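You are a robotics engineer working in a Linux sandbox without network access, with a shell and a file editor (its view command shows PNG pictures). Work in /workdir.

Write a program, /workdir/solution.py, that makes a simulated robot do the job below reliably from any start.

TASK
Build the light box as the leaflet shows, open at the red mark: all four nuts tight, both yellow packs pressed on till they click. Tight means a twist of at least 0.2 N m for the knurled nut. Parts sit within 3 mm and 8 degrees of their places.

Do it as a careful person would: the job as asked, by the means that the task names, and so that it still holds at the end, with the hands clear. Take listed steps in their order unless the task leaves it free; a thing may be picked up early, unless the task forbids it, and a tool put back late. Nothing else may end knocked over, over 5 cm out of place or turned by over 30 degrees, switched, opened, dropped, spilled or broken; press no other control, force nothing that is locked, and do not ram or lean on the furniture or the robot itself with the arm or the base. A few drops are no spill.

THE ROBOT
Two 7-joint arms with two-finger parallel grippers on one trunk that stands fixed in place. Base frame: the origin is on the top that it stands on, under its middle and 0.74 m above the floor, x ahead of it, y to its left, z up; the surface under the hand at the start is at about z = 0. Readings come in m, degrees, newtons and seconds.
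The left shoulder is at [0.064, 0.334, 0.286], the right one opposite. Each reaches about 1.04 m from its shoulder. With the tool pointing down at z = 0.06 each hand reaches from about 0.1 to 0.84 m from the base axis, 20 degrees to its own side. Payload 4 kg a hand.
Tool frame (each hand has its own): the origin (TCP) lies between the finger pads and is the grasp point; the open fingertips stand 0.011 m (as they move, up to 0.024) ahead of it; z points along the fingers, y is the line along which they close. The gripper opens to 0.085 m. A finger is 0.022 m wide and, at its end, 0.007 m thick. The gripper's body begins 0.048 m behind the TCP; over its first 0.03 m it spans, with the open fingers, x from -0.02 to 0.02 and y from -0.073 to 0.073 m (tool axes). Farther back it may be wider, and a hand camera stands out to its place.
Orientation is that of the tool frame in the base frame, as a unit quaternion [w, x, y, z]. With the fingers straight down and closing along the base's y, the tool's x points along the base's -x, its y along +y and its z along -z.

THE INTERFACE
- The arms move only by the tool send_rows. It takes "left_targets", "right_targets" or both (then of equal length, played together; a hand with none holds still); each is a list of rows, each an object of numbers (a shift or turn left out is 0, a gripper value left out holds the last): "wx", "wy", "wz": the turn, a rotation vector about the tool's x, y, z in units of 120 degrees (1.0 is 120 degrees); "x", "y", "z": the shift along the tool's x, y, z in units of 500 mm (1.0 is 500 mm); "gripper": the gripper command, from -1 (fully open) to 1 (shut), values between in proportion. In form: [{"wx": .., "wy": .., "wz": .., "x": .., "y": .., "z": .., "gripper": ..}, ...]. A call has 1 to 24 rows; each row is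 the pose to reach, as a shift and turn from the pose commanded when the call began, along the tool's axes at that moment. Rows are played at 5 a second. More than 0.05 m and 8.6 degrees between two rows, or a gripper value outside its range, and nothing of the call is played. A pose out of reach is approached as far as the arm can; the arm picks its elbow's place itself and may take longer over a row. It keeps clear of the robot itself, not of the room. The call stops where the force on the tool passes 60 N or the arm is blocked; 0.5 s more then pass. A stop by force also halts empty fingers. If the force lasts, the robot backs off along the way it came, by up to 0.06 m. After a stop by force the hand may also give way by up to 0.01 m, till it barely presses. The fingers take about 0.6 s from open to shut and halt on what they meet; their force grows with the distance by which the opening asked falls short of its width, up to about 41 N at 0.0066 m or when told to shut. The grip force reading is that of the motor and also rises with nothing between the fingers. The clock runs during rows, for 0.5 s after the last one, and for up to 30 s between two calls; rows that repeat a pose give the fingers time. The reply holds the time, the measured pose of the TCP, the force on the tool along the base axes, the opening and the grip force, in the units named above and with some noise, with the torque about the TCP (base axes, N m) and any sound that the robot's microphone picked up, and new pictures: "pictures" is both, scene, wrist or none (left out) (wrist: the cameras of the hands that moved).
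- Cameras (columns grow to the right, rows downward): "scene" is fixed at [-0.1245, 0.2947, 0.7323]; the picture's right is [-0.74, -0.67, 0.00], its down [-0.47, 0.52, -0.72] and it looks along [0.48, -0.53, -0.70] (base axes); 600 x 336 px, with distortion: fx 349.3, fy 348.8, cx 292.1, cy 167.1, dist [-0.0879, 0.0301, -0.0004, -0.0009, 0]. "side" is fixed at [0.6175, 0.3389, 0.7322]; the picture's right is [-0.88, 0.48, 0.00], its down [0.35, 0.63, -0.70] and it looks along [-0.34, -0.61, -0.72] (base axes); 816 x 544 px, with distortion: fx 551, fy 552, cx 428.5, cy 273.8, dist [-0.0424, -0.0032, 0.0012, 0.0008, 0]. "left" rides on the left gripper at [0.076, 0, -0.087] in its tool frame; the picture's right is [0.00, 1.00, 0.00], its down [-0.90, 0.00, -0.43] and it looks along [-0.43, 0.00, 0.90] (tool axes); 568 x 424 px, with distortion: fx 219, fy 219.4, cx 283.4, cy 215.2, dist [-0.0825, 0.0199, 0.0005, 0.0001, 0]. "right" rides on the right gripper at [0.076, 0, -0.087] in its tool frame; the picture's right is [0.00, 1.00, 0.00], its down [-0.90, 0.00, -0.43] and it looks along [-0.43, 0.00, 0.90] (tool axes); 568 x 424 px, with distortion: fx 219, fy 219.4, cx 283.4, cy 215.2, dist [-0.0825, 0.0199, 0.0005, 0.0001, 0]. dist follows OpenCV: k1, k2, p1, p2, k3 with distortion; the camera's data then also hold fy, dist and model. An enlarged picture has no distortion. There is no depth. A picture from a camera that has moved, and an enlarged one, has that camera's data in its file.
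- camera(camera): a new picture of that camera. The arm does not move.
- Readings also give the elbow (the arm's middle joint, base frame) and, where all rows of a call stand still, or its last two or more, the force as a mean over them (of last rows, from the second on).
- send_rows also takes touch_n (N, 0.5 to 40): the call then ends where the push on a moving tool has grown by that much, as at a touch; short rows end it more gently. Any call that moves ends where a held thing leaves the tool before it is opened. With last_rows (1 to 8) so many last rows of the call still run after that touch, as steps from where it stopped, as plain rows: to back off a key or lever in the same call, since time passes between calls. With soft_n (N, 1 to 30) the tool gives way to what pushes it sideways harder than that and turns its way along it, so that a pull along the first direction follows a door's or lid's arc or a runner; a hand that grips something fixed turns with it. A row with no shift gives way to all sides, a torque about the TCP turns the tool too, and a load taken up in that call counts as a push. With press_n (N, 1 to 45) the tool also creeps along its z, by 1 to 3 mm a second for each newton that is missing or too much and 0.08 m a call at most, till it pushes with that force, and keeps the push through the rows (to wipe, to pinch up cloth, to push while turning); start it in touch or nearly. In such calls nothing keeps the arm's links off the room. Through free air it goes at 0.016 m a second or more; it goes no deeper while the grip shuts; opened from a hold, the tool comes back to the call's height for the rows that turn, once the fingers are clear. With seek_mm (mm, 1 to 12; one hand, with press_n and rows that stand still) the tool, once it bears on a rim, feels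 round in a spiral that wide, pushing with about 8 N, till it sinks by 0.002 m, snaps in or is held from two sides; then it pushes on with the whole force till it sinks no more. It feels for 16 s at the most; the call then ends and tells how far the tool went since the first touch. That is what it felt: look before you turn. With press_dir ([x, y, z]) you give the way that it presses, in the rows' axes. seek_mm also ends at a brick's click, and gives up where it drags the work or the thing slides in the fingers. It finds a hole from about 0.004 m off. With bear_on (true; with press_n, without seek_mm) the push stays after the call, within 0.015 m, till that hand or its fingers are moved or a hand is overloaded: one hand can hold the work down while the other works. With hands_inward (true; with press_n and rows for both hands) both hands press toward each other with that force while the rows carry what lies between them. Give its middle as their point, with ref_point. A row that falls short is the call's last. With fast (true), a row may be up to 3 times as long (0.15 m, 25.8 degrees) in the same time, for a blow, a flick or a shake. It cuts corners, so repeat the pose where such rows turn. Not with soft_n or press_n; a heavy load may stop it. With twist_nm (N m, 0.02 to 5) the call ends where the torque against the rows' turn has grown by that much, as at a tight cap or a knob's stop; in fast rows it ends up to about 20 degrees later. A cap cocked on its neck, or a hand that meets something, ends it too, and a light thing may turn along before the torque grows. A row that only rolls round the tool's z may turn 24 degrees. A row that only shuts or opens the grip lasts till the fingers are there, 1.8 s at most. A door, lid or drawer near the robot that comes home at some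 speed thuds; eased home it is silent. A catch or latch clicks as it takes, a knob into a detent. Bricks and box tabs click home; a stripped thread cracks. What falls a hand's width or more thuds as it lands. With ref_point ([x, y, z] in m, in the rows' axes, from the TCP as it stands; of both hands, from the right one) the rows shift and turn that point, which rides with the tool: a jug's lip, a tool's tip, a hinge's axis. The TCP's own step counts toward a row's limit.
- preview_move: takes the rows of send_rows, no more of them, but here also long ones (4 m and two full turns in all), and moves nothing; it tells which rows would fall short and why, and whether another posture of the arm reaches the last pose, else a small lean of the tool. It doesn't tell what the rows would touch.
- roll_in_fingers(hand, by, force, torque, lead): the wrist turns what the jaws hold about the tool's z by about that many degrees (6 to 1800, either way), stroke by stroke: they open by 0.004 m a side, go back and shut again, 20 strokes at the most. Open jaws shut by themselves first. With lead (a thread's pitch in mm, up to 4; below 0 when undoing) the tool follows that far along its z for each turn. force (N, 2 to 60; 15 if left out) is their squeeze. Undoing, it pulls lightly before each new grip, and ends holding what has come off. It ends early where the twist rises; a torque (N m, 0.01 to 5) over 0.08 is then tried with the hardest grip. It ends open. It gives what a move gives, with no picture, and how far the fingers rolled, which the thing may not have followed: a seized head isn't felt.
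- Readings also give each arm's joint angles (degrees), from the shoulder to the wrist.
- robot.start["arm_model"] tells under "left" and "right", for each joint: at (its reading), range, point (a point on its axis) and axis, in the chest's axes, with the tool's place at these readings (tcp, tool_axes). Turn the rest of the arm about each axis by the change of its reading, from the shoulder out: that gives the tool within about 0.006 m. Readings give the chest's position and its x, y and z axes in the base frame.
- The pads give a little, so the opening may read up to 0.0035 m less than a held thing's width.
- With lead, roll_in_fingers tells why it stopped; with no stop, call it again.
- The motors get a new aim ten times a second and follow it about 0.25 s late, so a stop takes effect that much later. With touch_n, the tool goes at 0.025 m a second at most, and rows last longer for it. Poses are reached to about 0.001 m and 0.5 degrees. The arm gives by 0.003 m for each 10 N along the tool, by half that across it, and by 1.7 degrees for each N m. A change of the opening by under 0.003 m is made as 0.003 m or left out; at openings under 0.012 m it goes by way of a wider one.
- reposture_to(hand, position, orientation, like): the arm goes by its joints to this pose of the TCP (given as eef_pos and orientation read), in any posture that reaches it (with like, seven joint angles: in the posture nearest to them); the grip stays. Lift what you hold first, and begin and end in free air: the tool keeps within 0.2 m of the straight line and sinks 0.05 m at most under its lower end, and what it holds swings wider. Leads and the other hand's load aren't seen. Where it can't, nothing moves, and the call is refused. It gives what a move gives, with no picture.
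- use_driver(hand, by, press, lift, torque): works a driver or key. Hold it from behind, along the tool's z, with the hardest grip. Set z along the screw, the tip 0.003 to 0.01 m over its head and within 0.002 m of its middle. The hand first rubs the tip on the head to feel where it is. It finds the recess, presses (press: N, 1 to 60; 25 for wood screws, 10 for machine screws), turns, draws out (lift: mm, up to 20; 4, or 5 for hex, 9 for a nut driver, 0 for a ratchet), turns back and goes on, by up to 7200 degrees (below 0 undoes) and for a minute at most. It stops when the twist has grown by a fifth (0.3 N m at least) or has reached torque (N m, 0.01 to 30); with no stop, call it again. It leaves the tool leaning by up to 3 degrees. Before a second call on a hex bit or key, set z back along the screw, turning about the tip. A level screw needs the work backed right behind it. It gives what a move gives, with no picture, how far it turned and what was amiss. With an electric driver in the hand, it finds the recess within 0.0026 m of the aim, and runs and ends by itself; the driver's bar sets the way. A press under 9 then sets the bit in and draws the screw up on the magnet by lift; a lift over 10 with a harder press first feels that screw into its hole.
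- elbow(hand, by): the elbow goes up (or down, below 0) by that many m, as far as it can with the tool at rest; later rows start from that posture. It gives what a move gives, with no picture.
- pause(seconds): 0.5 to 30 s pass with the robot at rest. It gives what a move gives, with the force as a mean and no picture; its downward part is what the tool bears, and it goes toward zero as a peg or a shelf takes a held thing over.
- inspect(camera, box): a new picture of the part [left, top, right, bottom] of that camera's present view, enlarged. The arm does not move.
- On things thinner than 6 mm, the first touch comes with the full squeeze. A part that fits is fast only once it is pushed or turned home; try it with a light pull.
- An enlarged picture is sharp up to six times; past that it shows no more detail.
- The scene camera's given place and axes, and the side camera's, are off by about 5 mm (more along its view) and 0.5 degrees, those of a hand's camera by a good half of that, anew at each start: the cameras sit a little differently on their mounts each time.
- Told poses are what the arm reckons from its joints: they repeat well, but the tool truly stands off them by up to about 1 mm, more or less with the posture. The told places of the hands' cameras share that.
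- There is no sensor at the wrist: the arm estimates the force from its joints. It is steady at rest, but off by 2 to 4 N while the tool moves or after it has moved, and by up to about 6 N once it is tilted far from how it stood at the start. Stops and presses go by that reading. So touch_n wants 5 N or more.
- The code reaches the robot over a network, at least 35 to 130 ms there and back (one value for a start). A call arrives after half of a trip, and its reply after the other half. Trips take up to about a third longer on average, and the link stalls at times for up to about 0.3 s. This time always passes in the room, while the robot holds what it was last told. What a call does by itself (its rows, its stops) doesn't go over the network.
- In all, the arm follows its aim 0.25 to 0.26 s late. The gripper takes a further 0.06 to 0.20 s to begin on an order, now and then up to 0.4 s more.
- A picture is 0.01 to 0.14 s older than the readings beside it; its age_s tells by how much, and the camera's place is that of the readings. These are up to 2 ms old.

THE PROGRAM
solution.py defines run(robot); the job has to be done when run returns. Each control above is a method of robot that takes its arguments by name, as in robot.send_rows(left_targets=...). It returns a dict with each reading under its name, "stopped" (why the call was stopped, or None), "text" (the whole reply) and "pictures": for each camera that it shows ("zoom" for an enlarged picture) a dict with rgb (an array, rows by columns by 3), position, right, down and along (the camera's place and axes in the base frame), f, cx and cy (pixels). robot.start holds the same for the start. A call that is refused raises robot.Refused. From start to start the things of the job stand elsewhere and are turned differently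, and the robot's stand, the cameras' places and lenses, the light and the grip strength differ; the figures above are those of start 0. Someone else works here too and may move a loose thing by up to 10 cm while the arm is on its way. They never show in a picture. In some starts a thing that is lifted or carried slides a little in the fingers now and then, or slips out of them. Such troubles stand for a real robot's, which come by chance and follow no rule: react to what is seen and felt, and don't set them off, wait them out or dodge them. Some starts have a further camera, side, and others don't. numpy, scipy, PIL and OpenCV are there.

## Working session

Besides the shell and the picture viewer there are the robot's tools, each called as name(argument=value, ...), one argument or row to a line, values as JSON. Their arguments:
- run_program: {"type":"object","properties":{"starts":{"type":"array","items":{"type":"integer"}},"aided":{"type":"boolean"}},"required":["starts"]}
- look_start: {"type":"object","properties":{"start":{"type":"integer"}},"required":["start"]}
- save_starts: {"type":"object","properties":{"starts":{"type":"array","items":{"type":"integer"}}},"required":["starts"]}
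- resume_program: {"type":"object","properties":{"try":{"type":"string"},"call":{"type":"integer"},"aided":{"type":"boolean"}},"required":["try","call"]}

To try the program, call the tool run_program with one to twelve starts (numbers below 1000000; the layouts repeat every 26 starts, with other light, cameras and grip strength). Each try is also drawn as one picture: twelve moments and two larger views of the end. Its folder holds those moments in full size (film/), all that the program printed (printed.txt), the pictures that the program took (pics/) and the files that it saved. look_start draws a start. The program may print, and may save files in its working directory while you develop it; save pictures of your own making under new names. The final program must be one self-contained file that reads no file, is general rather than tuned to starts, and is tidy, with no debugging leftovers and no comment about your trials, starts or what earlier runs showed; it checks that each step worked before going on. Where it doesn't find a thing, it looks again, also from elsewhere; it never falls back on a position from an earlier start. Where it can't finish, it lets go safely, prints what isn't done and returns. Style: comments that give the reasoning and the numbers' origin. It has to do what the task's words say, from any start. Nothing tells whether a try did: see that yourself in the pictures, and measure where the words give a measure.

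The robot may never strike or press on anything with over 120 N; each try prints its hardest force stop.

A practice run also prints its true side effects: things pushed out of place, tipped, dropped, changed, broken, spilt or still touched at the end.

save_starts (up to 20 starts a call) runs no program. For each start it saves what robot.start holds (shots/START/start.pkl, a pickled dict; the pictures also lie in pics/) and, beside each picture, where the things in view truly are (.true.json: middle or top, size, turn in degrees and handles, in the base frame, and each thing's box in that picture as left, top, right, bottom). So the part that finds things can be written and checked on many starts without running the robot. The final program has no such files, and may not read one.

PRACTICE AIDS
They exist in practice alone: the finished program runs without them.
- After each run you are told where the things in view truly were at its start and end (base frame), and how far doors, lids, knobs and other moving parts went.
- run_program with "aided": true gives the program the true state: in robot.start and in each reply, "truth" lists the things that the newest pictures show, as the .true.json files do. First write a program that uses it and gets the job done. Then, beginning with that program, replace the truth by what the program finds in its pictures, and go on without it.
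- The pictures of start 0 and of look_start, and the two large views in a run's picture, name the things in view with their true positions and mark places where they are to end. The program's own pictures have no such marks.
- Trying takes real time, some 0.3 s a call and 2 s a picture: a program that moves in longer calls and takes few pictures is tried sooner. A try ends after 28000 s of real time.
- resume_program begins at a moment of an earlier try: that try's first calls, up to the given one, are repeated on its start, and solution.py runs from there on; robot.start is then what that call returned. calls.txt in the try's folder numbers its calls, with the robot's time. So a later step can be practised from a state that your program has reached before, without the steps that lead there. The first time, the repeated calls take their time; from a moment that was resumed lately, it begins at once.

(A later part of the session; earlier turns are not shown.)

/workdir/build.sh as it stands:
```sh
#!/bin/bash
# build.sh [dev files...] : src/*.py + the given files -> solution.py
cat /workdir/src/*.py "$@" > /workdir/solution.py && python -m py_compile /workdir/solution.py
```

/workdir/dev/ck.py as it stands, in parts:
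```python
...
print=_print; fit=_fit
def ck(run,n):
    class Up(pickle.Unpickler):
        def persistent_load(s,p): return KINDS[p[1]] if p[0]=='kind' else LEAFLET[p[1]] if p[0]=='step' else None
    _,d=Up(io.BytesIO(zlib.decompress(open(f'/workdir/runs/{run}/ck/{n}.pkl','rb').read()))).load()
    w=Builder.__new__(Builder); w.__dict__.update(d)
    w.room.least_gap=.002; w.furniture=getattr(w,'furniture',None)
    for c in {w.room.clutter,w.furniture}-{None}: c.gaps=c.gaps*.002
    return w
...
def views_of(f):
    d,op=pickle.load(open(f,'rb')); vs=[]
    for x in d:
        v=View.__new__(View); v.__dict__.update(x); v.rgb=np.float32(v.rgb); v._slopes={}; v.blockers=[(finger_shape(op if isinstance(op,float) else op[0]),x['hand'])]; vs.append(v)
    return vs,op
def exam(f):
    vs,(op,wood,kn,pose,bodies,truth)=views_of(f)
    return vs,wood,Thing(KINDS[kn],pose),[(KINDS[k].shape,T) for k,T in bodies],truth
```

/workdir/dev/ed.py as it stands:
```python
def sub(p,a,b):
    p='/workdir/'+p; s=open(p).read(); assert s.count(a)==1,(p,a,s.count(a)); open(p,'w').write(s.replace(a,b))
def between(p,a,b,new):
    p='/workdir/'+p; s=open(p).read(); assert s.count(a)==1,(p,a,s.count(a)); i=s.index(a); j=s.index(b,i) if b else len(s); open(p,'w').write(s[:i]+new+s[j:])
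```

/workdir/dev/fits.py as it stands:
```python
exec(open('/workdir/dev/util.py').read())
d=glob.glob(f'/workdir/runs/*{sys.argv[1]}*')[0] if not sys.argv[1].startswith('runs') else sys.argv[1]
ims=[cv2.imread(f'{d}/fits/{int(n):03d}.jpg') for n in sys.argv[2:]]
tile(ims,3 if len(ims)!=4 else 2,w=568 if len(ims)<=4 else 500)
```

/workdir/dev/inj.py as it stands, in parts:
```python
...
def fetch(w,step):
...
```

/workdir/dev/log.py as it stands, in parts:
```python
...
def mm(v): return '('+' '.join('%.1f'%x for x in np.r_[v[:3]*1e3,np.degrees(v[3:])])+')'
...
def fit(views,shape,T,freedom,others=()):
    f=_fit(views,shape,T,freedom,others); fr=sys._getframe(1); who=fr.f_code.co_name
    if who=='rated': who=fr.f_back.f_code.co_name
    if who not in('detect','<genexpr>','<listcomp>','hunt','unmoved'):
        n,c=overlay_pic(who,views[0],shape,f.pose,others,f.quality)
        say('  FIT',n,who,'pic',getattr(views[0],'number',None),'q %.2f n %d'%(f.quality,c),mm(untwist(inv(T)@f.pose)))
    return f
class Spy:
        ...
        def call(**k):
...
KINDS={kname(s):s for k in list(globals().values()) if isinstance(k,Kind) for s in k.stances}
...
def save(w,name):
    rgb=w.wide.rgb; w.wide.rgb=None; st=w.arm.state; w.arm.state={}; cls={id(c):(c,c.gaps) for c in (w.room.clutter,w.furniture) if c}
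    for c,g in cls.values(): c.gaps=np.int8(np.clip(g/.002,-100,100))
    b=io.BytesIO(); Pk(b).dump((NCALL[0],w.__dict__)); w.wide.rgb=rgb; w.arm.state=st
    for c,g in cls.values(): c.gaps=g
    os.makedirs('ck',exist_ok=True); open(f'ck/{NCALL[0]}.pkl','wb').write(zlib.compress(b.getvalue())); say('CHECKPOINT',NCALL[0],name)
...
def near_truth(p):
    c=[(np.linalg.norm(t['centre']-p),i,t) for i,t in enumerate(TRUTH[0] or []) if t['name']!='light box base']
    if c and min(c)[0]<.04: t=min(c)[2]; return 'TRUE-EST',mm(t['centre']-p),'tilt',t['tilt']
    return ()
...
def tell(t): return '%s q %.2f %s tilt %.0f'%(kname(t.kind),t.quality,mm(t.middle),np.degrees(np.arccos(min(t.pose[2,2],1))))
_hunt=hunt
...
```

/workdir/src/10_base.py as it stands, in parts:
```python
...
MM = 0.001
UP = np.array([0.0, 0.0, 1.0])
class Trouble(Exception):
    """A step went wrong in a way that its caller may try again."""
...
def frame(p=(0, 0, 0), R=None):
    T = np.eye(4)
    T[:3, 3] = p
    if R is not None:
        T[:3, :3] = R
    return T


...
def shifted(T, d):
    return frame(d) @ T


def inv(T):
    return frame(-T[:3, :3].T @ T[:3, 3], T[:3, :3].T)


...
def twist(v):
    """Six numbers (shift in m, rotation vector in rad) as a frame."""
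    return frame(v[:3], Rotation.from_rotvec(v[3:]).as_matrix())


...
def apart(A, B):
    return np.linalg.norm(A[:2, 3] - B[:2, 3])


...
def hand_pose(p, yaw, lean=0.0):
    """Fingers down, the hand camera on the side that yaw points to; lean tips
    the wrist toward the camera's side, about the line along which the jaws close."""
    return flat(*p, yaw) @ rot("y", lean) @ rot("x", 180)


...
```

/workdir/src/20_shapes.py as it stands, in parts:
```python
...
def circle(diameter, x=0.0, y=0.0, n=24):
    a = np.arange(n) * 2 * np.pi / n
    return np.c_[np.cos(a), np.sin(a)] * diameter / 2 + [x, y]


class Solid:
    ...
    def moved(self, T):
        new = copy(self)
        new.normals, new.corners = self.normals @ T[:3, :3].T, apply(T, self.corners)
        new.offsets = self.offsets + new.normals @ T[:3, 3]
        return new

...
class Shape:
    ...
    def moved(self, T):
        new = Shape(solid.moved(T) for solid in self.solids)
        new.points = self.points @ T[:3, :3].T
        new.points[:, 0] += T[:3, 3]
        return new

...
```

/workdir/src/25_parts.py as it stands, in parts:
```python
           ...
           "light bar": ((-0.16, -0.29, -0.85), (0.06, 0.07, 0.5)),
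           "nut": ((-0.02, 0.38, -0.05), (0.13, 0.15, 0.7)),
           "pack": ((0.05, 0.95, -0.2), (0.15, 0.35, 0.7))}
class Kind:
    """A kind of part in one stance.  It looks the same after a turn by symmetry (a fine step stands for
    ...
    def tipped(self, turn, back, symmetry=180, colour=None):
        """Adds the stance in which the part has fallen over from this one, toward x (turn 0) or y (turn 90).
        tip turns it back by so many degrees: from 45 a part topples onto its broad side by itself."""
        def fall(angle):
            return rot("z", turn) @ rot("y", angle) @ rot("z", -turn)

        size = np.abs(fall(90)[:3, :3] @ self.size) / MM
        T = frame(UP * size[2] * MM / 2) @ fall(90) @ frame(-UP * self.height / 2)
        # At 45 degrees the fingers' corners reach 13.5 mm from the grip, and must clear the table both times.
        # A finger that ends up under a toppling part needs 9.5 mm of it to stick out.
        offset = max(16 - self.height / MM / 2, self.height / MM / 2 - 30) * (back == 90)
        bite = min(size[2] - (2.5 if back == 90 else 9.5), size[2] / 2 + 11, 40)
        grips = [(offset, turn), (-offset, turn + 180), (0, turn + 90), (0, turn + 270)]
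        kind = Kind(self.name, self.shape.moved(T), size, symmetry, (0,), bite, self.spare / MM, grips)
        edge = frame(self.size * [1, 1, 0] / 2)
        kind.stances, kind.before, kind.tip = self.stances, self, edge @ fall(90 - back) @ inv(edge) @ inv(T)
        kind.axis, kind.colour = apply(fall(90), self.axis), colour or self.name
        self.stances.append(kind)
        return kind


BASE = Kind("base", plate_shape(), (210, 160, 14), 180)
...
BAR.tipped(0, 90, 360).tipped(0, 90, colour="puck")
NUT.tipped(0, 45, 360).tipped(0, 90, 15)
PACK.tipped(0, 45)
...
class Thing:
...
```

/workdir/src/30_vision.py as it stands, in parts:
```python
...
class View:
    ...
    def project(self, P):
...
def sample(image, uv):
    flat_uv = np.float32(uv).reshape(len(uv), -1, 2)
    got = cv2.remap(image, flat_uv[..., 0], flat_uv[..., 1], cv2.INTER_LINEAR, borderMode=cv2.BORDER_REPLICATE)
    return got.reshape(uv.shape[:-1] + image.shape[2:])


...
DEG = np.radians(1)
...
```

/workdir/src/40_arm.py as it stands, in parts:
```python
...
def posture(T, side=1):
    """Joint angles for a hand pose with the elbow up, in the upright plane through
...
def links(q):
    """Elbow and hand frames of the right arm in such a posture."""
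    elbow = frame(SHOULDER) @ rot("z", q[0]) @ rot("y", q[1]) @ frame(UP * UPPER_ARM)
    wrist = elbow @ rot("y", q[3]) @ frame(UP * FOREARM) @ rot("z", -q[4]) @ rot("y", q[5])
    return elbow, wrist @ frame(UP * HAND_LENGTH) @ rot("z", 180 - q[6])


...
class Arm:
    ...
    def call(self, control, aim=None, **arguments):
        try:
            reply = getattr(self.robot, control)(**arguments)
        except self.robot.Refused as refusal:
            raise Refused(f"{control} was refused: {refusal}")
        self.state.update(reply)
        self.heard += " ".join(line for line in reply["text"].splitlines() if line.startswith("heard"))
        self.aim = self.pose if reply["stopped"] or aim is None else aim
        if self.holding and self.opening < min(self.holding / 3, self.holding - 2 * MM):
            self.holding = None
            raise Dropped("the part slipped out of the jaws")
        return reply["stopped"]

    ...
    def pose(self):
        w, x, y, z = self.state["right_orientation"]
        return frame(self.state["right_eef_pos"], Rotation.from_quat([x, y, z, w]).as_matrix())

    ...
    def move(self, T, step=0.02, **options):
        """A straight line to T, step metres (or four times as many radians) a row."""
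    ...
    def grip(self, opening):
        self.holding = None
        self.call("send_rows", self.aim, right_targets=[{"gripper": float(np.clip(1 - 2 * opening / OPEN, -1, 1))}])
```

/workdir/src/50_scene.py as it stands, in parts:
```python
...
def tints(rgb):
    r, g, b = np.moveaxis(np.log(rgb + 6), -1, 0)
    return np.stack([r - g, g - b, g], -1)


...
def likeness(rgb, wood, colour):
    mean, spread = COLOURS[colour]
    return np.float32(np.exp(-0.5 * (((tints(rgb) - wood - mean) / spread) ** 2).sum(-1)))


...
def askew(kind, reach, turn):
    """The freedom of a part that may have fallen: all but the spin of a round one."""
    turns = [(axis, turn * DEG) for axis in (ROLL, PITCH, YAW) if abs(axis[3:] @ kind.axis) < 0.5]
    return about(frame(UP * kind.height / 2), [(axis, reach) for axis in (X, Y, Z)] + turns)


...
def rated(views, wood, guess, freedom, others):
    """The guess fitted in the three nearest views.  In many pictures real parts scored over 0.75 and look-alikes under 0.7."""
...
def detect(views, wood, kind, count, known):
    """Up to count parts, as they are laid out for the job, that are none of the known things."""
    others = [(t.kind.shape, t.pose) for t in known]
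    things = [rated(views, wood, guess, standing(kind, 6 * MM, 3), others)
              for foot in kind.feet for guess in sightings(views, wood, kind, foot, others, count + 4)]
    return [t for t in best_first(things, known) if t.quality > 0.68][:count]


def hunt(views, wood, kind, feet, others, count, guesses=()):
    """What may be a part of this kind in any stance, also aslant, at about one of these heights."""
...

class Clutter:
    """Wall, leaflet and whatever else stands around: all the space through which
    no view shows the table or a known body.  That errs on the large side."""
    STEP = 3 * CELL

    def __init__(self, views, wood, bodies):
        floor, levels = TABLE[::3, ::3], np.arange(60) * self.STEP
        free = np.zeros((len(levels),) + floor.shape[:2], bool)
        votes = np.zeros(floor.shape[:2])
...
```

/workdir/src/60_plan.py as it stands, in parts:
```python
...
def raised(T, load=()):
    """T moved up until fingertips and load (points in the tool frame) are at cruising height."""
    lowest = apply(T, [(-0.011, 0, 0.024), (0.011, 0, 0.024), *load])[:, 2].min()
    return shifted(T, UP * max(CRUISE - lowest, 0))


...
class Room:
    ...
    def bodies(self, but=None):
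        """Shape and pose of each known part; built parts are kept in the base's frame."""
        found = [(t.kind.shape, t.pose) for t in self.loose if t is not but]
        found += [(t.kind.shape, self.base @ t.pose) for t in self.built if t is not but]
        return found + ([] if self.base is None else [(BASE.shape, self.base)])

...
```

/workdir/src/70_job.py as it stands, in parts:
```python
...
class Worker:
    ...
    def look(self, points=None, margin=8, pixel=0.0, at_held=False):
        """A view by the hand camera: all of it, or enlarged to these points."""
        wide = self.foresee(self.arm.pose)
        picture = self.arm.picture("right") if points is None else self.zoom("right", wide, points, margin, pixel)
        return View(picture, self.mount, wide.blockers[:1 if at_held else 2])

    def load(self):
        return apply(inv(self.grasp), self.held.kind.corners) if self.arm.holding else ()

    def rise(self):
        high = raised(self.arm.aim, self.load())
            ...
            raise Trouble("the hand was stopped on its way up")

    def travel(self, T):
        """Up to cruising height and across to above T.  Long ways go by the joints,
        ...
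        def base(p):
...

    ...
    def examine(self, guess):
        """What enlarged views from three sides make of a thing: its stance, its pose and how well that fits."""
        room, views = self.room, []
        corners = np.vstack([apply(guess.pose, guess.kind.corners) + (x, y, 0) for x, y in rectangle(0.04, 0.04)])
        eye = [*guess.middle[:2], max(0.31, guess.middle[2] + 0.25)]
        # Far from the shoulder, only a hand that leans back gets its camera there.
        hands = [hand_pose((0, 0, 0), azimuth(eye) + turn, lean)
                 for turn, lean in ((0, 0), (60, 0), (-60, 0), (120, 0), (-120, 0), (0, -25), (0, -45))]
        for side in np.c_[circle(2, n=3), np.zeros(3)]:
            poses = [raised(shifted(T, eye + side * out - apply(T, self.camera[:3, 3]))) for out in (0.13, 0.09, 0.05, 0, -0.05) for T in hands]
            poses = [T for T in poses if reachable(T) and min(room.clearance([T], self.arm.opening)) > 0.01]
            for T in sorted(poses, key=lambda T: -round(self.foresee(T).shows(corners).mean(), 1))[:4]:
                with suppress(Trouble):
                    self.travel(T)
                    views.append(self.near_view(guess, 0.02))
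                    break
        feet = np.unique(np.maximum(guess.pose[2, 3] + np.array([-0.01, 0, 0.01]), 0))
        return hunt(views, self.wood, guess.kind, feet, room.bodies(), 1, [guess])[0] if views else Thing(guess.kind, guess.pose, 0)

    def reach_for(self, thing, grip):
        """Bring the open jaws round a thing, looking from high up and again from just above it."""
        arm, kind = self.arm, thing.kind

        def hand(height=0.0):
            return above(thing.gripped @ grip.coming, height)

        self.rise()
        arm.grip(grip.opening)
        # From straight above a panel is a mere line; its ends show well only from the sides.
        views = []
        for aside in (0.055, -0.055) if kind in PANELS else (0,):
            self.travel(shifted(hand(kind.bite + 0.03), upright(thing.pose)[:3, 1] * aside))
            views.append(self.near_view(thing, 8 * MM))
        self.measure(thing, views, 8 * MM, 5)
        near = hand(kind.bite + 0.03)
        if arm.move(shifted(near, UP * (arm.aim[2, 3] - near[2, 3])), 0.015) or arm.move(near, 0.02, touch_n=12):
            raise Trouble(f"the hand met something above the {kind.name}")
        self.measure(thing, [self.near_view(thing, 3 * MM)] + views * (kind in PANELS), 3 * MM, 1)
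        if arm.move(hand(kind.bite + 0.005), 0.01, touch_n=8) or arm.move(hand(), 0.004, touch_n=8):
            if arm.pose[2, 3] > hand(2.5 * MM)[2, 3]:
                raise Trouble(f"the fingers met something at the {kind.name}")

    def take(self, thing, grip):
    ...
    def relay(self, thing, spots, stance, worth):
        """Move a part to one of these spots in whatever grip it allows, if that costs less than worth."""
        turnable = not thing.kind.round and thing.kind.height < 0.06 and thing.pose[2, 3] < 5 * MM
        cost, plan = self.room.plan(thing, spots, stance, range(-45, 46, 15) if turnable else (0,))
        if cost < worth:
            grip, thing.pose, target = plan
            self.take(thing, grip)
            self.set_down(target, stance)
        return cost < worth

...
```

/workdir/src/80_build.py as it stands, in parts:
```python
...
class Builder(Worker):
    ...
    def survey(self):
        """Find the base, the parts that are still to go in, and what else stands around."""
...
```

View /workdir/view/s1.png

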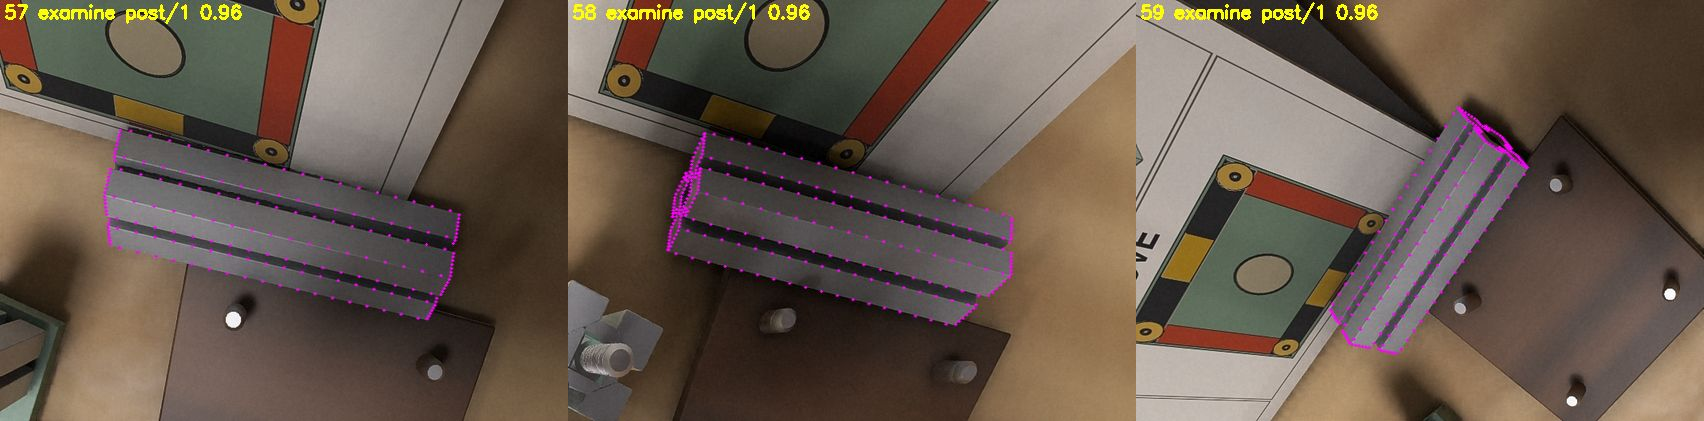

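```bash
cd /workdir && for f in runs/02[3-5]_*/log.txt runs/03[0-2]_*/log.txt; do d=$(dirname $f); grep -n "left the tool" $f | grep -v PRINT | while IFS=: read n rest; do k=$(head -$n $f | grep "^TAKE" | tail -1 | cut -c6-18); echo "${d#runs/} $k $(echo $rest | cut -c1-70) $(echo $rest | grep -o 'heard.*')"; done; done; echo; cat runs/02[3-5]_*/log.txt runs/03[0-2]_*/log.txt | grep -c ^TAKE; for f in runs/02[3-5]_*/log.txt runs/03[0-2]_*/log.txt; do echo -n "$(dirname ${f#runs/} | sed s/_start/:/)=$(grep -c ^TAKE $f) "; done
```

```text
023_start12 nut [237.3 -5 436 send 11 t 1131.9 p 236.5 -519.3 188.7 F [-1.1, -0.5, -1.1] w 0.0 3 heard: thud
023_start2 rail [258.6 7 255 send 11 t 481.0 p 257.4 6.0 115.2 F [-0.2, 0.6, -0.4] w 0.0 38.7 s 
023_start5 post [476.4 - 73 send 24 touch_n=8 t 163.7 p 359.1 70.3 213.9 F [-1.0, -0.2, -1.6] w 
023_start5 nut [195.1 -2 482 send 12 t 1210.3 p 199.1 -251.7 163.0 F [-1.1, -1.1, -1.9] w 0.0 2 heard: thud
023_start9 post [476.4 - 64 send 11 t 149.1 p 475.4 -253.6 152.1 F [0.4, 3.2, -1.2] w 0.0 31.6  
023_start9 light bar [29 369 send 4 t 697.6 p 289.8 -27.9 68.1 F [1.1, 1.2, -0.4] w 0.0 32.7 st 
025_start1 post [472.1 - 80 repo 0 t 203.5 p 340.7 -157.7 297.5 F [1.4, 2.1, -0.4] w 0.0 33.9 s heard: thud
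025_start2 nut [264.3 -4 323 send 12 t 582.0 p 265.1 -467.2 185.4 F [0.7, 1.1, -0.2] w 0.0 38.0 heard: thud
025_start2 nut [288.6 -3 457 repo 0 t 1385.4 p 290.3 -358.0 216.9 F [0.5, 1.2, -1.3] w 0.0 37.9 heard: thud
025_start3 backdrop [482 155 send 11 t 296.1 p 487.6 32.4 183.1 F [0.7, 0.3, -2.2] w 0.0 26.0 s 
025_start4 puck [308.2 - 41 send 9 touch_n=12 t 111.9 p 359.4 -296.2 148.5 F [-1.2, -1.6, 0.7]  heard: thud
025_start4 nut [239.9 -4 400 send 11 t 966.3 p 236.8 -437.4 126.7 F [-2.7, -1.0, -1.8] w 0.0 32 
030_start9 puck [500.1 - 77 send 12 t 195.3 p 503.5 -388.6 145.1 F [0.1, 0.9, 0.3] w 9.2 2.6 st 
030_start9 post/1 [185.2 167 send 12 t 412.5 p 186.2 59.7 180.6 F [1.0, 0.5, -1.2] w 0.0 30.4 s heard: thud
031_start11 puck [193.4 - 68 send 4 t 196.0 p 198.5 -352.8 64.2 F [-0.4, 0.1, 0.1] w 15.7 2.3 st 
031_start5 puck [513.2 4 77 send 9 touch_n=12 t 205.5 p 428.8 -17.1 133.4 F [-1.1, -0.4, -0.7]  heard: thud
031_start5 rail [265.2 2 324 send 11 t 684.8 p 265.3 204.2 160.7 F [0.5, 0.1, -1.8] w 0.0 32.8  
032_start16 post [219.8 - 379 send 23 touch_n=8 t 954.8 p 470.9 69.3 151.9 F [0.8, 2.4, 3.7] w 5 
032_start16 post [219.8 - 388 repo 0 t 970.3 p 424.8 60.3 365.5 F [0.0, 3.1, -1.1] w 0.0 32.8 st heard: thud
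032_start19 rail [295.5 2 452 repo 0 t 1026.7 p 382.8 112.6 221.4 F [-1.2, 0.6, 0.9] w 0.0 29.0  heard: thud
032_start21 puck [458.8 - 100 repo 0 t 247.1 p 432.1 -218.1 230.0 F [-2.0, 1.0, 1.9] w 0.8 2.9 s heard: thud
032_start21 post/1 [140.0 383 repo 0 t 913.3 p 96.9 115.1 282.8 F [-1.9, 0.4, -0.5] w 0.0 30.1 s heard: thud, thud

451
023:0=18 023:10=18 023:12=19 023:13=11 023:2=18 023:3=12 023:5=20 023:9=18 024:0=0 024:12=0 024:16=0 024:2=0 024:5=0 024:7=0 025:1=9 025:10=19 025:13=6 025:2=21 025:3=6 025:4=18 025:6=18 025:9=11 030:1=1 030:2=11 030:6=10 030:9=11 031:11=24 031:14=23 031:15=8 031:5=12 031:7=34 031:8=1 032:16=15 032:17=10 032:18=6 032:19=26 032:20=6 032:21=11 
```

```bash
cd /workdir && cat > /tmp/e.py <<'E'
exec(open('/workdir/dev/ed.py').read())
sub('src/40_arm.py','''        if self.holding and self.opening < min(self.holding / 3, self.holding - 2 * MM):
            self.holding = None
''','''        if self.holding and self.opening < min(self.holding / 2, self.holding - 2 * MM):
            # The jaws open at once, since they may have closed on the rod down which the part slid.
            self.grip(max(self.holding + 0.01, 0.03))
''')
sub('src/25_parts.py','''        grips = [(offset, turn), (-offset, turn + 180), (0, turn + 90), (0, turn + 270)]
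        kind = Kind(self.name, self.shape.moved(T), size, symmetry, (0,), bite, self.spare / MM, grips)
''','''        grips = [(offset, turn), (-offset, turn + 180), (0, turn + 90), (0, turn + 270)]
        if size[0] > 100 and size[1] < 30:
            grips += [(x * size[0], t) for x in ((0, 0.4, -0.4) if offset else (0.25, -0.25)) for t in (0, 180)]
        kind = Kind(self.name, self.shape.moved(T), size, symmetry, (0,), bite, 4, grips)
''')
sub('src/25_parts.py','NUT.tipped(0, 45, 360)','NUT.tipped(0, 56, 360)')
sub('src/25_parts.py','tip turns it back by so many degrees: from 45 a part topples onto its broad side by itself.','tip turns it back by so many degrees, from where it topples onto its broad side by itself.')
sub('src/70_job.py','''            if arm.pose[2, 3] > hand(2.5 * MM)[2, 3]:
                raise Trouble(f"the fingers met something at the {kind.name}")
''','''            # A finger may stop on what lies beside the part; 8 mm of it are enough to hold it.
            short = np.linalg.norm((arm.pose - hand())[:3, 3])
            if short > max(kind.bite - 8 * MM, 3 * MM):
                raise Trouble(f"the fingers met something at the {kind.name}")
            arm.move(hand(short + 1.5 * MM * (short > 3 * MM)))
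''')
sub('src/70_job.py','''turnable = not thing.kind.round and thing.kind.height < 0.06 and thing.pose[2, 3] < 5 * MM''','''turnable = thing.kind.length > 2 * max(thing.kind.width, thing.kind.height) and thing.pose[2, 3] < 5 * MM''')
sub('src/50_scene.py','''class Clutter:''','''def leaning(views, wood, thing, others):
    """A part that fits badly may lean farther than a fit can follow, so start again from steeper poses while that helps."""
    stances = thing.kind.stances
    while 0.15 < thing.quality < 0.8:
        starts = [Thing(kind, frame(thing.middle) @ twist(np.r_[0, 0, 0, tilt, 0]) @ frame(R=thing.pose[:3, :3]) @ frame(-UP * kind.height / 2))
                  for kind in stances for tilt in [(0, 0), *circle(50 * DEG, n=6)]]
        best = max((rated(views, wood, t, askew(t.kind, 7 * MM, 12), others) for t in starts), key=lambda t: t.quality)
        if best.quality < thing.quality + 0.05:
            break
        thing, stances = best, [best.kind]
    return thing


class Clutter:''')
sub('src/70_job.py','''        return hunt(views, self.wood, guess.kind, feet, room.bodies(), 1, [guess])[0] if views else Thing(guess.kind, guess.pose, 0)
''','''        if not views:
            return Thing(guess.kind, guess.pose, 0)
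        return leaning(views, self.wood, hunt(views, self.wood, guess.kind, feet, room.bodies(), 1, [guess])[0], room.bodies())
''')
E
python /tmp/e.py && cat > dev/t_lean.py <<'E'
exec(open('/workdir/dev/ck.py').read())
say=lambda *a:None
for f in sys.argv[1:]:
    vs,wood,g,others,truth=exam(f'runs/{f}.pkl'); t0=time.time()
    feet=np.unique(np.maximum(g.pose[2,3]+np.array([-.01,0,.01]),0))
    a=_hunt(vs,wood,g.kind,feet,others,1,[g])[0]; t1=time.time(); b=leaning(vs,wood,a,others); TRUTH[0]=truth
    print(f[4:],tell(a),'->',tell(b),*near_truth(b.middle),'%.0f %.0fs'%(t1-t0,time.time()-t1),flush=True)
E
(python dev/t_lean.py 032_start19/exam{158,161,197,218,173,176,260,143,153} > /tmp/a.txt &  python dev/t_lean.py 032_start20/exam{23,56,17,20,26} 032_start18/exam{18,33} 032_start17/exam6 > /tmp/b.txt; wait); cat /tmp/a.txt /tmp/b.txt
```

```text
start19/exam158 nut/2 q 0.22 (171.3 -129.2 15.4) tilt 13 -> nut q 0.29 (171.1 -128.8 11.9) tilt 16 TRUE-EST (0.9 0.8 -0.9) tilt 44 4 11s
start19/exam161 nut/2 q 0.20 (171.6 -129.5 14.0) tilt 15 -> nut/2 q 0.20 (171.6 -129.5 14.0) tilt 15 TRUE-EST (0.4 1.5 -3.0) tilt 44 5 9s
start19/exam197 nut q 0.20 (171.6 -129.9 13.0) tilt 13 -> nut q 0.20 (171.6 -129.9 13.0) tilt 13 TRUE-EST (0.4 1.9 -2.0) tilt 44 6 8s
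start19/exam218 nut/2 q 0.19 (171.7 -129.7 16.6) tilt 11 -> nut/2 q 0.19 (171.7 -129.7 16.6) tilt 11 TRUE-EST (0.3 1.7 -5.6) tilt 44 6 8s
start19/exam173 nut/1 q 0.40 (311.8 -197.5 16.9) tilt 16 -> nut/1 q 0.40 (311.8 -197.5 16.9) tilt 16 7 8s
start19/exam176 nut/1 q 0.48 (258.7 -330.3 171.4) tilt 14 -> nut/1 q 0.48 (258.7 -330.3 171.4) tilt 14 7 7s
start19/exam260 nut/1 q 0.56 (365.5 -223.6 143.8) tilt 16 -> nut/1 q 0.56 (365.5 -223.6 143.8) tilt 16 8 9s
start19/exam143 nut/1 q 0.69 (125.1 -93.6 11.2) tilt 1 -> nut/1 q 0.69 (125.1 -93.6 11.2) tilt 1 TRUE-EST (-0.1 0.6 1.8) tilt 90 7 9s
start19/exam153 nut/1 q 0.76 (119.9 -97.4 11.7) tilt 1 -> nut/1 q 0.76 (119.9 -97.4 11.7) tilt 1 TRUE-EST (0.1 0.4 1.3) tilt 90 5 9s
start20/exam23 post q 0.44 (389.8 -390.4 63.2) tilt 30 -> post q 0.76 (394.3 -391.1 68.8) tilt 35 TRUE-EST (0.7 0.1 -0.8) tilt 35 13 26s
start20/exam56 post q 0.52 (386.6 -387.7 62.7) tilt 30 -> post q 0.79 (392.5 -389.5 67.5) tilt 37 TRUE-EST (0.5 -0.5 -0.5) tilt 37 13 30s
start20/exam17 post/1 q 0.36 (168.4 48.8 13.5) tilt 8 -> post/1 q 0.36 (168.4 48.8 13.5) tilt 8 7 16s
start20/exam20 post/1 q 0.40 (191.9 -46.6 34.3) tilt 12 -> post/1 q 0.61 (207.5 -45.8 44.6) tilt 40 5 8s
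start20/exam26 post/1 q 0.33 (231.2 -150.1 23.3) tilt 13 -> post/1 q 0.33 (231.2 -150.1 23.3) tilt 13 TRUE-EST (-1.2 -29.9 -3.3) tilt 0 9 16s
start18/exam18 post/1 q 0.56 (534.9 -203.4 11.8) tilt 4 -> post/1 q 0.91 (531.2 -204.0 17.4) tilt 39 TRUE-EST (-0.2 0.0 -0.4) tilt 90 10 16s
start18/exam33 post q 0.40 (588.7 18.8 68.9) tilt 18 -> post q 0.40 (588.7 18.8 68.9) tilt 18 12 19s
start17/exam6 puck q 0.74 (343.3 -115.4 20.2) tilt 22 -> puck q 0.74 (343.3 -115.4 20.2) tilt 22 TRUE-EST (-0.3 -0.6 -0.2) tilt 158 4 4s
```

```bash
cd /workdir && python dev/fits.py runs/032_start19 158 159 160 && cp view/s1.png view/s2.png && python dev/fits.py runs/032_start20 20 21 22 && python -c "
import cv2,numpy as np
cv2.imwrite('view/s1.png',cv2.resize(np.vstack([cv2.imread('view/s2.png'),cv2.imread('view/s1.png')]),None,fx=.75,fy=.75))"
```

```text
(no output)
```

View /workdir/view/s1.png

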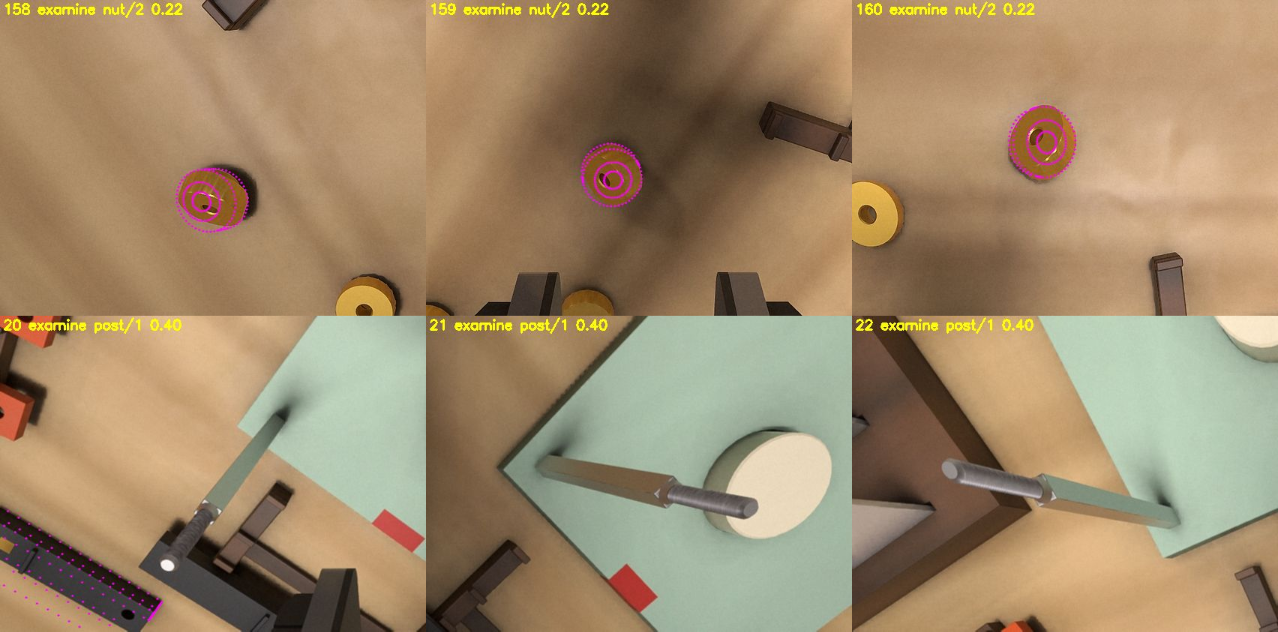

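```bash
cd /workdir && cat > /tmp/t.py <<'E'
exec(open('/workdir/dev/ck.py').read())
for f,c in (('032_start19/exam158',(.172,-.128,.012)),('032_start19/exam143',(.125,-.093,.013)),('032_start19/exam137',(.199,-.205,.013)),('032_start19/exam140',(.455,.0238,.023))):
    vs,wood,g,others,truth=exam(f'runs/{f}.pkl')
    P=np.c_[np.vstack([circle(.016),circle(.011)]),np.zeros(48)]+c
    for v in vs:
        t=tints(sample(v.rgb,v.project(P)))-wood
        print(f[-7:],np.round(np.median(t,0),2),np.round(t.std(0),2),'%.2f'%likeness(sample(v.rgb,v.project(P)),wood,'nut').mean())
E
python /tmp/t.py
```

```text
exam158 [ 0.14  0.67 -0.55] [0.06 0.15 0.19] 0.12
exam158 [ 0.18  0.73 -0.66] [0.07 0.18 0.26] 0.06
exam158 [ 0.15  0.67 -0.48] [0.07 0.16 0.25] 0.12
exam143 [ 0.09  0.54 -0.46] [0.08 0.1  0.3 ] 0.36
exam143 [ 0.1   0.58 -0.65] [0.05 0.19 0.28] 0.25
exam143 [ 0.04  0.5  -0.2 ] [0.05 0.11 0.29] 0.54
exam137 [-0.01  0.46  0.15] [0.01 0.05 0.03] 0.82
exam137 [ 0.05  0.52 -0.25] [0.01 0.04 0.07] 0.55
exam137 [-0.04  0.41  0.23] [0.01 0.04 0.03] 0.88
exam140 [-0.16 -0.27 -1.53] [0.12 0.12 0.42] 0.00
exam140 [-0.08 -0.14 -0.19] [0.39 0.26 0.44] 0.00
exam140 [ 0.02  0.49 -0.04] [0.05 0.22 0.44] 0.47
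```

```bash
cd /workdir && cat > /tmp/e.py <<'E'
exec(open('/workdir/dev/ed.py').read())
between('src/50_scene.py','def leaning(','class Clutter:','''def leaning(views, wood, thing, others):
    """A part that fits badly may lean farther than a fit can follow, so start again from steeper
    poses while that helps.  So wide a search also flatters look-alikes, so it has to end in a good fit."""
    best, stances = thing, thing.kind.stances
    while 0.15 < best.quality < 0.8:
        tilts = [frame(best.middle) @ twist(np.r_[0, 0, 0, tilt, 0]) for tilt in [(0, 0), *circle(50 * DEG, n=6)]]
        starts = [Thing(kind, T @ frame(R=best.pose[:3, :3]) @ frame(-UP * kind.height / 2)) for kind in stances for T in tilts]
        found = max((rated(views, wood, t, askew(t.kind, 7 * MM, 12), others) for t in starts), key=lambda t: t.quality)
        if found.quality < best.quality + 0.03:
            break
        best, stances = found, [found.kind]
    return best if best.quality > 0.68 else thing


''')
sub('src/25_parts.py','"nut": ((-0.02, 0.38, -0.05), (0.13, 0.15, 0.7))','"nut": ((0.02, 0.46, -0.15), (0.14, 0.19, 0.7))')
E
python /tmp/e.py; cat > dev/t_det.py <<'E'
exec(open('/workdir/dev/ck.py').read())
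say=lambda *a:None
for run in sys.argv[2:]:
    run=run[5:]
    f=sorted(glob.glob(f'runs/{run}/views*.pkl'),key=lambda s:int(s.split('views')[-1][:-4]))[0]
    n=min(int(x[:-4]) for x in os.listdir(f'runs/{run}/ck')); w=ck(run,n); vs,_=views_of(f)
    for v in vs: v.mount=w.mount
    k=KINDS[sys.argv[1]]; old=[t for t in w.room.loose if t.kind is k]
    new=detect(vs,w.wood,k,len(old)+2,[Thing(BASE,w.room.base)]+[t for t in w.room.loose if t.kind is not k])
    print(run,len(old),*['%.2f/%.0f'%(t.quality,1e3*min(apart(t.pose,o.pose) for o in old)) for t in new],flush=True)
E
(python dev/t_lean.py 032_start19/exam{158,161,197,218,173,176,260,143,153} > /tmp/a.txt &  python dev/t_det.py nut runs/03[12]_* > /tmp/b.txt; wait); cat /tmp/a.txt /tmp/b.txt
```

```text
start19/exam158 nut/1 q 0.52 (176.3 -127.6 18.8) tilt 1 -> nut q 0.71 (172.8 -128.4 11.1) tilt 44 TRUE-EST (-0.8 0.4 -0.1) tilt 44 5 12s
start19/exam161 nut q 0.47 (171.4 -130.1 11.2) tilt 12 -> nut q 0.47 (171.4 -130.1 11.2) tilt 12 TRUE-EST (0.6 2.1 -0.2) tilt 44 6 7s
start19/exam197 nut q 0.48 (171.6 -130.0 11.5) tilt 13 -> nut q 0.48 (171.6 -130.0 11.5) tilt 13 TRUE-EST (0.4 2.0 -0.5) tilt 44 6 7s
start19/exam218 nut/1 q 0.48 (176.6 -128.2 20.7) tilt 1 -> nut q 0.68 (172.7 -128.3 11.8) tilt 44 TRUE-EST (-0.7 0.3 -0.8) tilt 44 6 10s
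start19/exam173 nut/1 q 0.40 (310.9 -199.0 19.2) tilt 26 -> nut/1 q 0.40 (310.9 -199.0 19.2) tilt 26 6 7s
start19/exam176 nut/1 q 0.48 (258.7 -330.3 171.4) tilt 14 -> nut/1 q 0.48 (258.7 -330.3 171.4) tilt 14 6 6s
start19/exam260 nut q 0.38 (363.0 -226.1 147.9) tilt 13 -> nut q 0.38 (363.0 -226.1 147.9) tilt 13 6 10s
start19/exam143 nut/1 q 0.69 (125.1 -93.6 11.2) tilt 1 -> nut/1 q 0.69 (125.1 -93.6 11.2) tilt 1 TRUE-EST (-0.1 0.6 1.8) tilt 90 6 7s
start19/exam153 nut/1 q 0.76 (119.9 -97.4 11.7) tilt 1 -> nut/1 q 0.76 (119.9 -97.4 11.7) tilt 1 TRUE-EST (0.1 0.4 1.3) tilt 90 4 7s
031_start11 4 0.96/0 0.95/0 0.95/0 0.91/0
031_start14 4 0.95/0 0.89/0 0.87/0 0.85/0
031_start15 4 0.98/0 0.96/0 0.92/0 0.91/0
031_start5 4 0.95/0 0.94/0 0.94/0 0.90/0
031_start7 4 0.95/0 0.95/0 0.94/0 0.94/0
031_start8 4 0.96/0 0.95/0 0.92/0 0.92/0
032_start16 4 0.98/0 0.93/0 0.92/0 0.90/0
032_start17 4 0.95/0 0.94/0 0.94/0 0.87/0
032_start18 4 0.95/0 0.92/0 0.92/0 0.91/0 0.74/352
032_start19 4 0.94/0 0.93/0 0.93/0 0.92/0 0.71/348
032_start20 4 0.95/0 0.95/0 0.93/0 0.92/0
032_start21 4 0.97/0 0.97/0 0.96/0 0.91/0
```

```bash
cd /workdir && cat > /tmp/e.py <<'E'
exec(open('/workdir/dev/ed.py').read())
sub('src/50_scene.py','for tilt in [(0, 0), *circle(50 * DEG, n=6)]]','for tilt in tips]')
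sub('src/50_scene.py','''    best, stances = thing, thing.kind.stances
''','''    best, stances, tips = thing, thing.kind.stances, [(0, 0), *circle(40 * DEG, n=5), *circle(80 * DEG, n=9)]
''')
sub('src/50_scene.py','return best if best.quality > 0.68 else thing','return best if best.quality > 0.64 else thing')
E
python /tmp/e.py; (python dev/t_lean.py 032_start19/exam{158,161,197,218,173,176,260,143} > /tmp/a.txt &  python dev/t_lean.py 032_start20/exam{23,56,20,26} 032_start18/exam18 > /tmp/b.txt; wait); cat /tmp/a.txt /tmp/b.txt | cut -c1-170
```

```text
start19/exam158 nut/1 q 0.52 (176.3 -127.6 18.8) tilt 1 -> nut/1 q 0.71 (172.8 -128.4 11.0) tilt 47 TRUE-EST (-0.8 0.4 0.0) tilt 44 5 20s
start19/exam161 nut q 0.47 (171.4 -130.1 11.2) tilt 12 -> nut q 0.70 (172.7 -128.2 11.5) tilt 44 TRUE-EST (-0.7 0.2 -0.5) tilt 44 7 41s
start19/exam197 nut q 0.48 (171.6 -130.0 11.5) tilt 13 -> nut q 0.72 (172.8 -128.4 11.1) tilt 44 TRUE-EST (-0.8 0.4 -0.1) tilt 44 7 36s
start19/exam218 nut/1 q 0.48 (176.6 -128.2 20.7) tilt 1 -> nut q 0.72 (172.7 -128.3 11.7) tilt 43 TRUE-EST (-0.7 0.3 -0.7) tilt 44 7 23s
start19/exam173 nut/1 q 0.40 (310.9 -199.0 19.2) tilt 26 -> nut/1 q 0.40 (310.9 -199.0 19.2) tilt 26 7 16s
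start19/exam176 nut/1 q 0.48 (258.7 -330.3 171.4) tilt 14 -> nut/1 q 0.48 (258.7 -330.3 171.4) tilt 14 7 14s
start19/exam260 nut q 0.38 (363.0 -226.1 147.9) tilt 13 -> nut q 0.38 (363.0 -226.1 147.9) tilt 13 7 25s
start19/exam143 nut/1 q 0.69 (125.1 -93.6 11.2) tilt 1 -> nut/1 q 0.69 (125.1 -93.6 11.2) tilt 1 TRUE-EST (-0.1 0.6 1.8) tilt 90 7 16s
start20/exam23 post q 0.44 (389.8 -390.4 63.2) tilt 30 -> post q 0.76 (394.3 -391.1 68.8) tilt 35 TRUE-EST (0.7 0.1 -0.8) tilt 35 12 56s
start20/exam56 post q 0.52 (386.6 -387.7 62.7) tilt 30 -> post q 0.79 (392.5 -389.5 67.5) tilt 37 TRUE-EST (0.5 -0.5 -0.5) tilt 37 14 63s
start20/exam20 post/1 q 0.40 (191.9 -46.6 34.3) tilt 12 -> post/1 q 0.40 (191.9 -46.6 34.3) tilt 12 5 13s
start20/exam26 post/1 q 0.33 (231.2 -150.1 23.3) tilt 13 -> post/1 q 0.33 (231.2 -150.1 23.3) tilt 13 TRUE-EST (-1.2 -29.9 -3.3) tilt 0 8 35s
start18/exam18 post/1 q 0.56 (534.9 -203.4 11.8) tilt 4 -> post/1 q 0.90 (531.3 -204.2 16.7) tilt 39 TRUE-EST (-0.3 0.2 0.3) tilt 90 11 35s
```

```bash
cd /workdir && cat > dev/x17.py <<'E'

def main(w):
    w.survey(); arm=w.arm; room=w.room
    rng=np.random.default_rng(int(abs(room.base[0,3])*1e6))
    w.todo=w.todo[5:]
    for step in list(w.todo[:3]):
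        kind=step.kind
        try:
            place=w.fetch(step); T=raised(arm.aim,w.load()); u=rng.random()
            goal=raised(room.base@place@w.grasp,w.load())
            if u<.75: phase='rise'; T=shifted(arm.aim,(T-arm.aim)[:3,3]*rng.random()); arm.move(T,.015)
            else:
                phase='swing'; w.rise(); S=links(posture(arm.aim)+(posture(goal)-posture(arm.aim))*rng.uniform(.1,.8))[1]; w.travel(S)
            p=(arm.pose@inv(w.grasp))[:3,3]; arm.holding=None
            arm.call('send_rows',None,right_targets=[{'z':-.015,'wy':rng.normal(0,.01),'gripper':.8},{'z':-.03,'gripper':.8}])
            arm.call('pause',arm.aim,seconds=1.5); w.rise()
            print('DROP',kind.name,phase,mm(p))
        except Trouble as e: print(e)
        pic=arm.robot.r.camera(camera='scene'); NCALL[0]+=1
        for t in pic['truth']:
            if 'diffuser' in t['name'] or 'backdrop' in t['name']: print('   ',t['name'][:8],t['centre'],t['tilt'],t['foot_top_z'])
        w.travel(hand_pose([.4,min(p[1],.1),.36],0)); v=w.look(); cv2.imwrite(f'drop{NCALL[0]}.png',np.uint8(v.rgb[...,::-1]))
        save(w,'DROPPED')
E
./build.sh dev/log.py dev/x17.py
```

```text
(no output)
```

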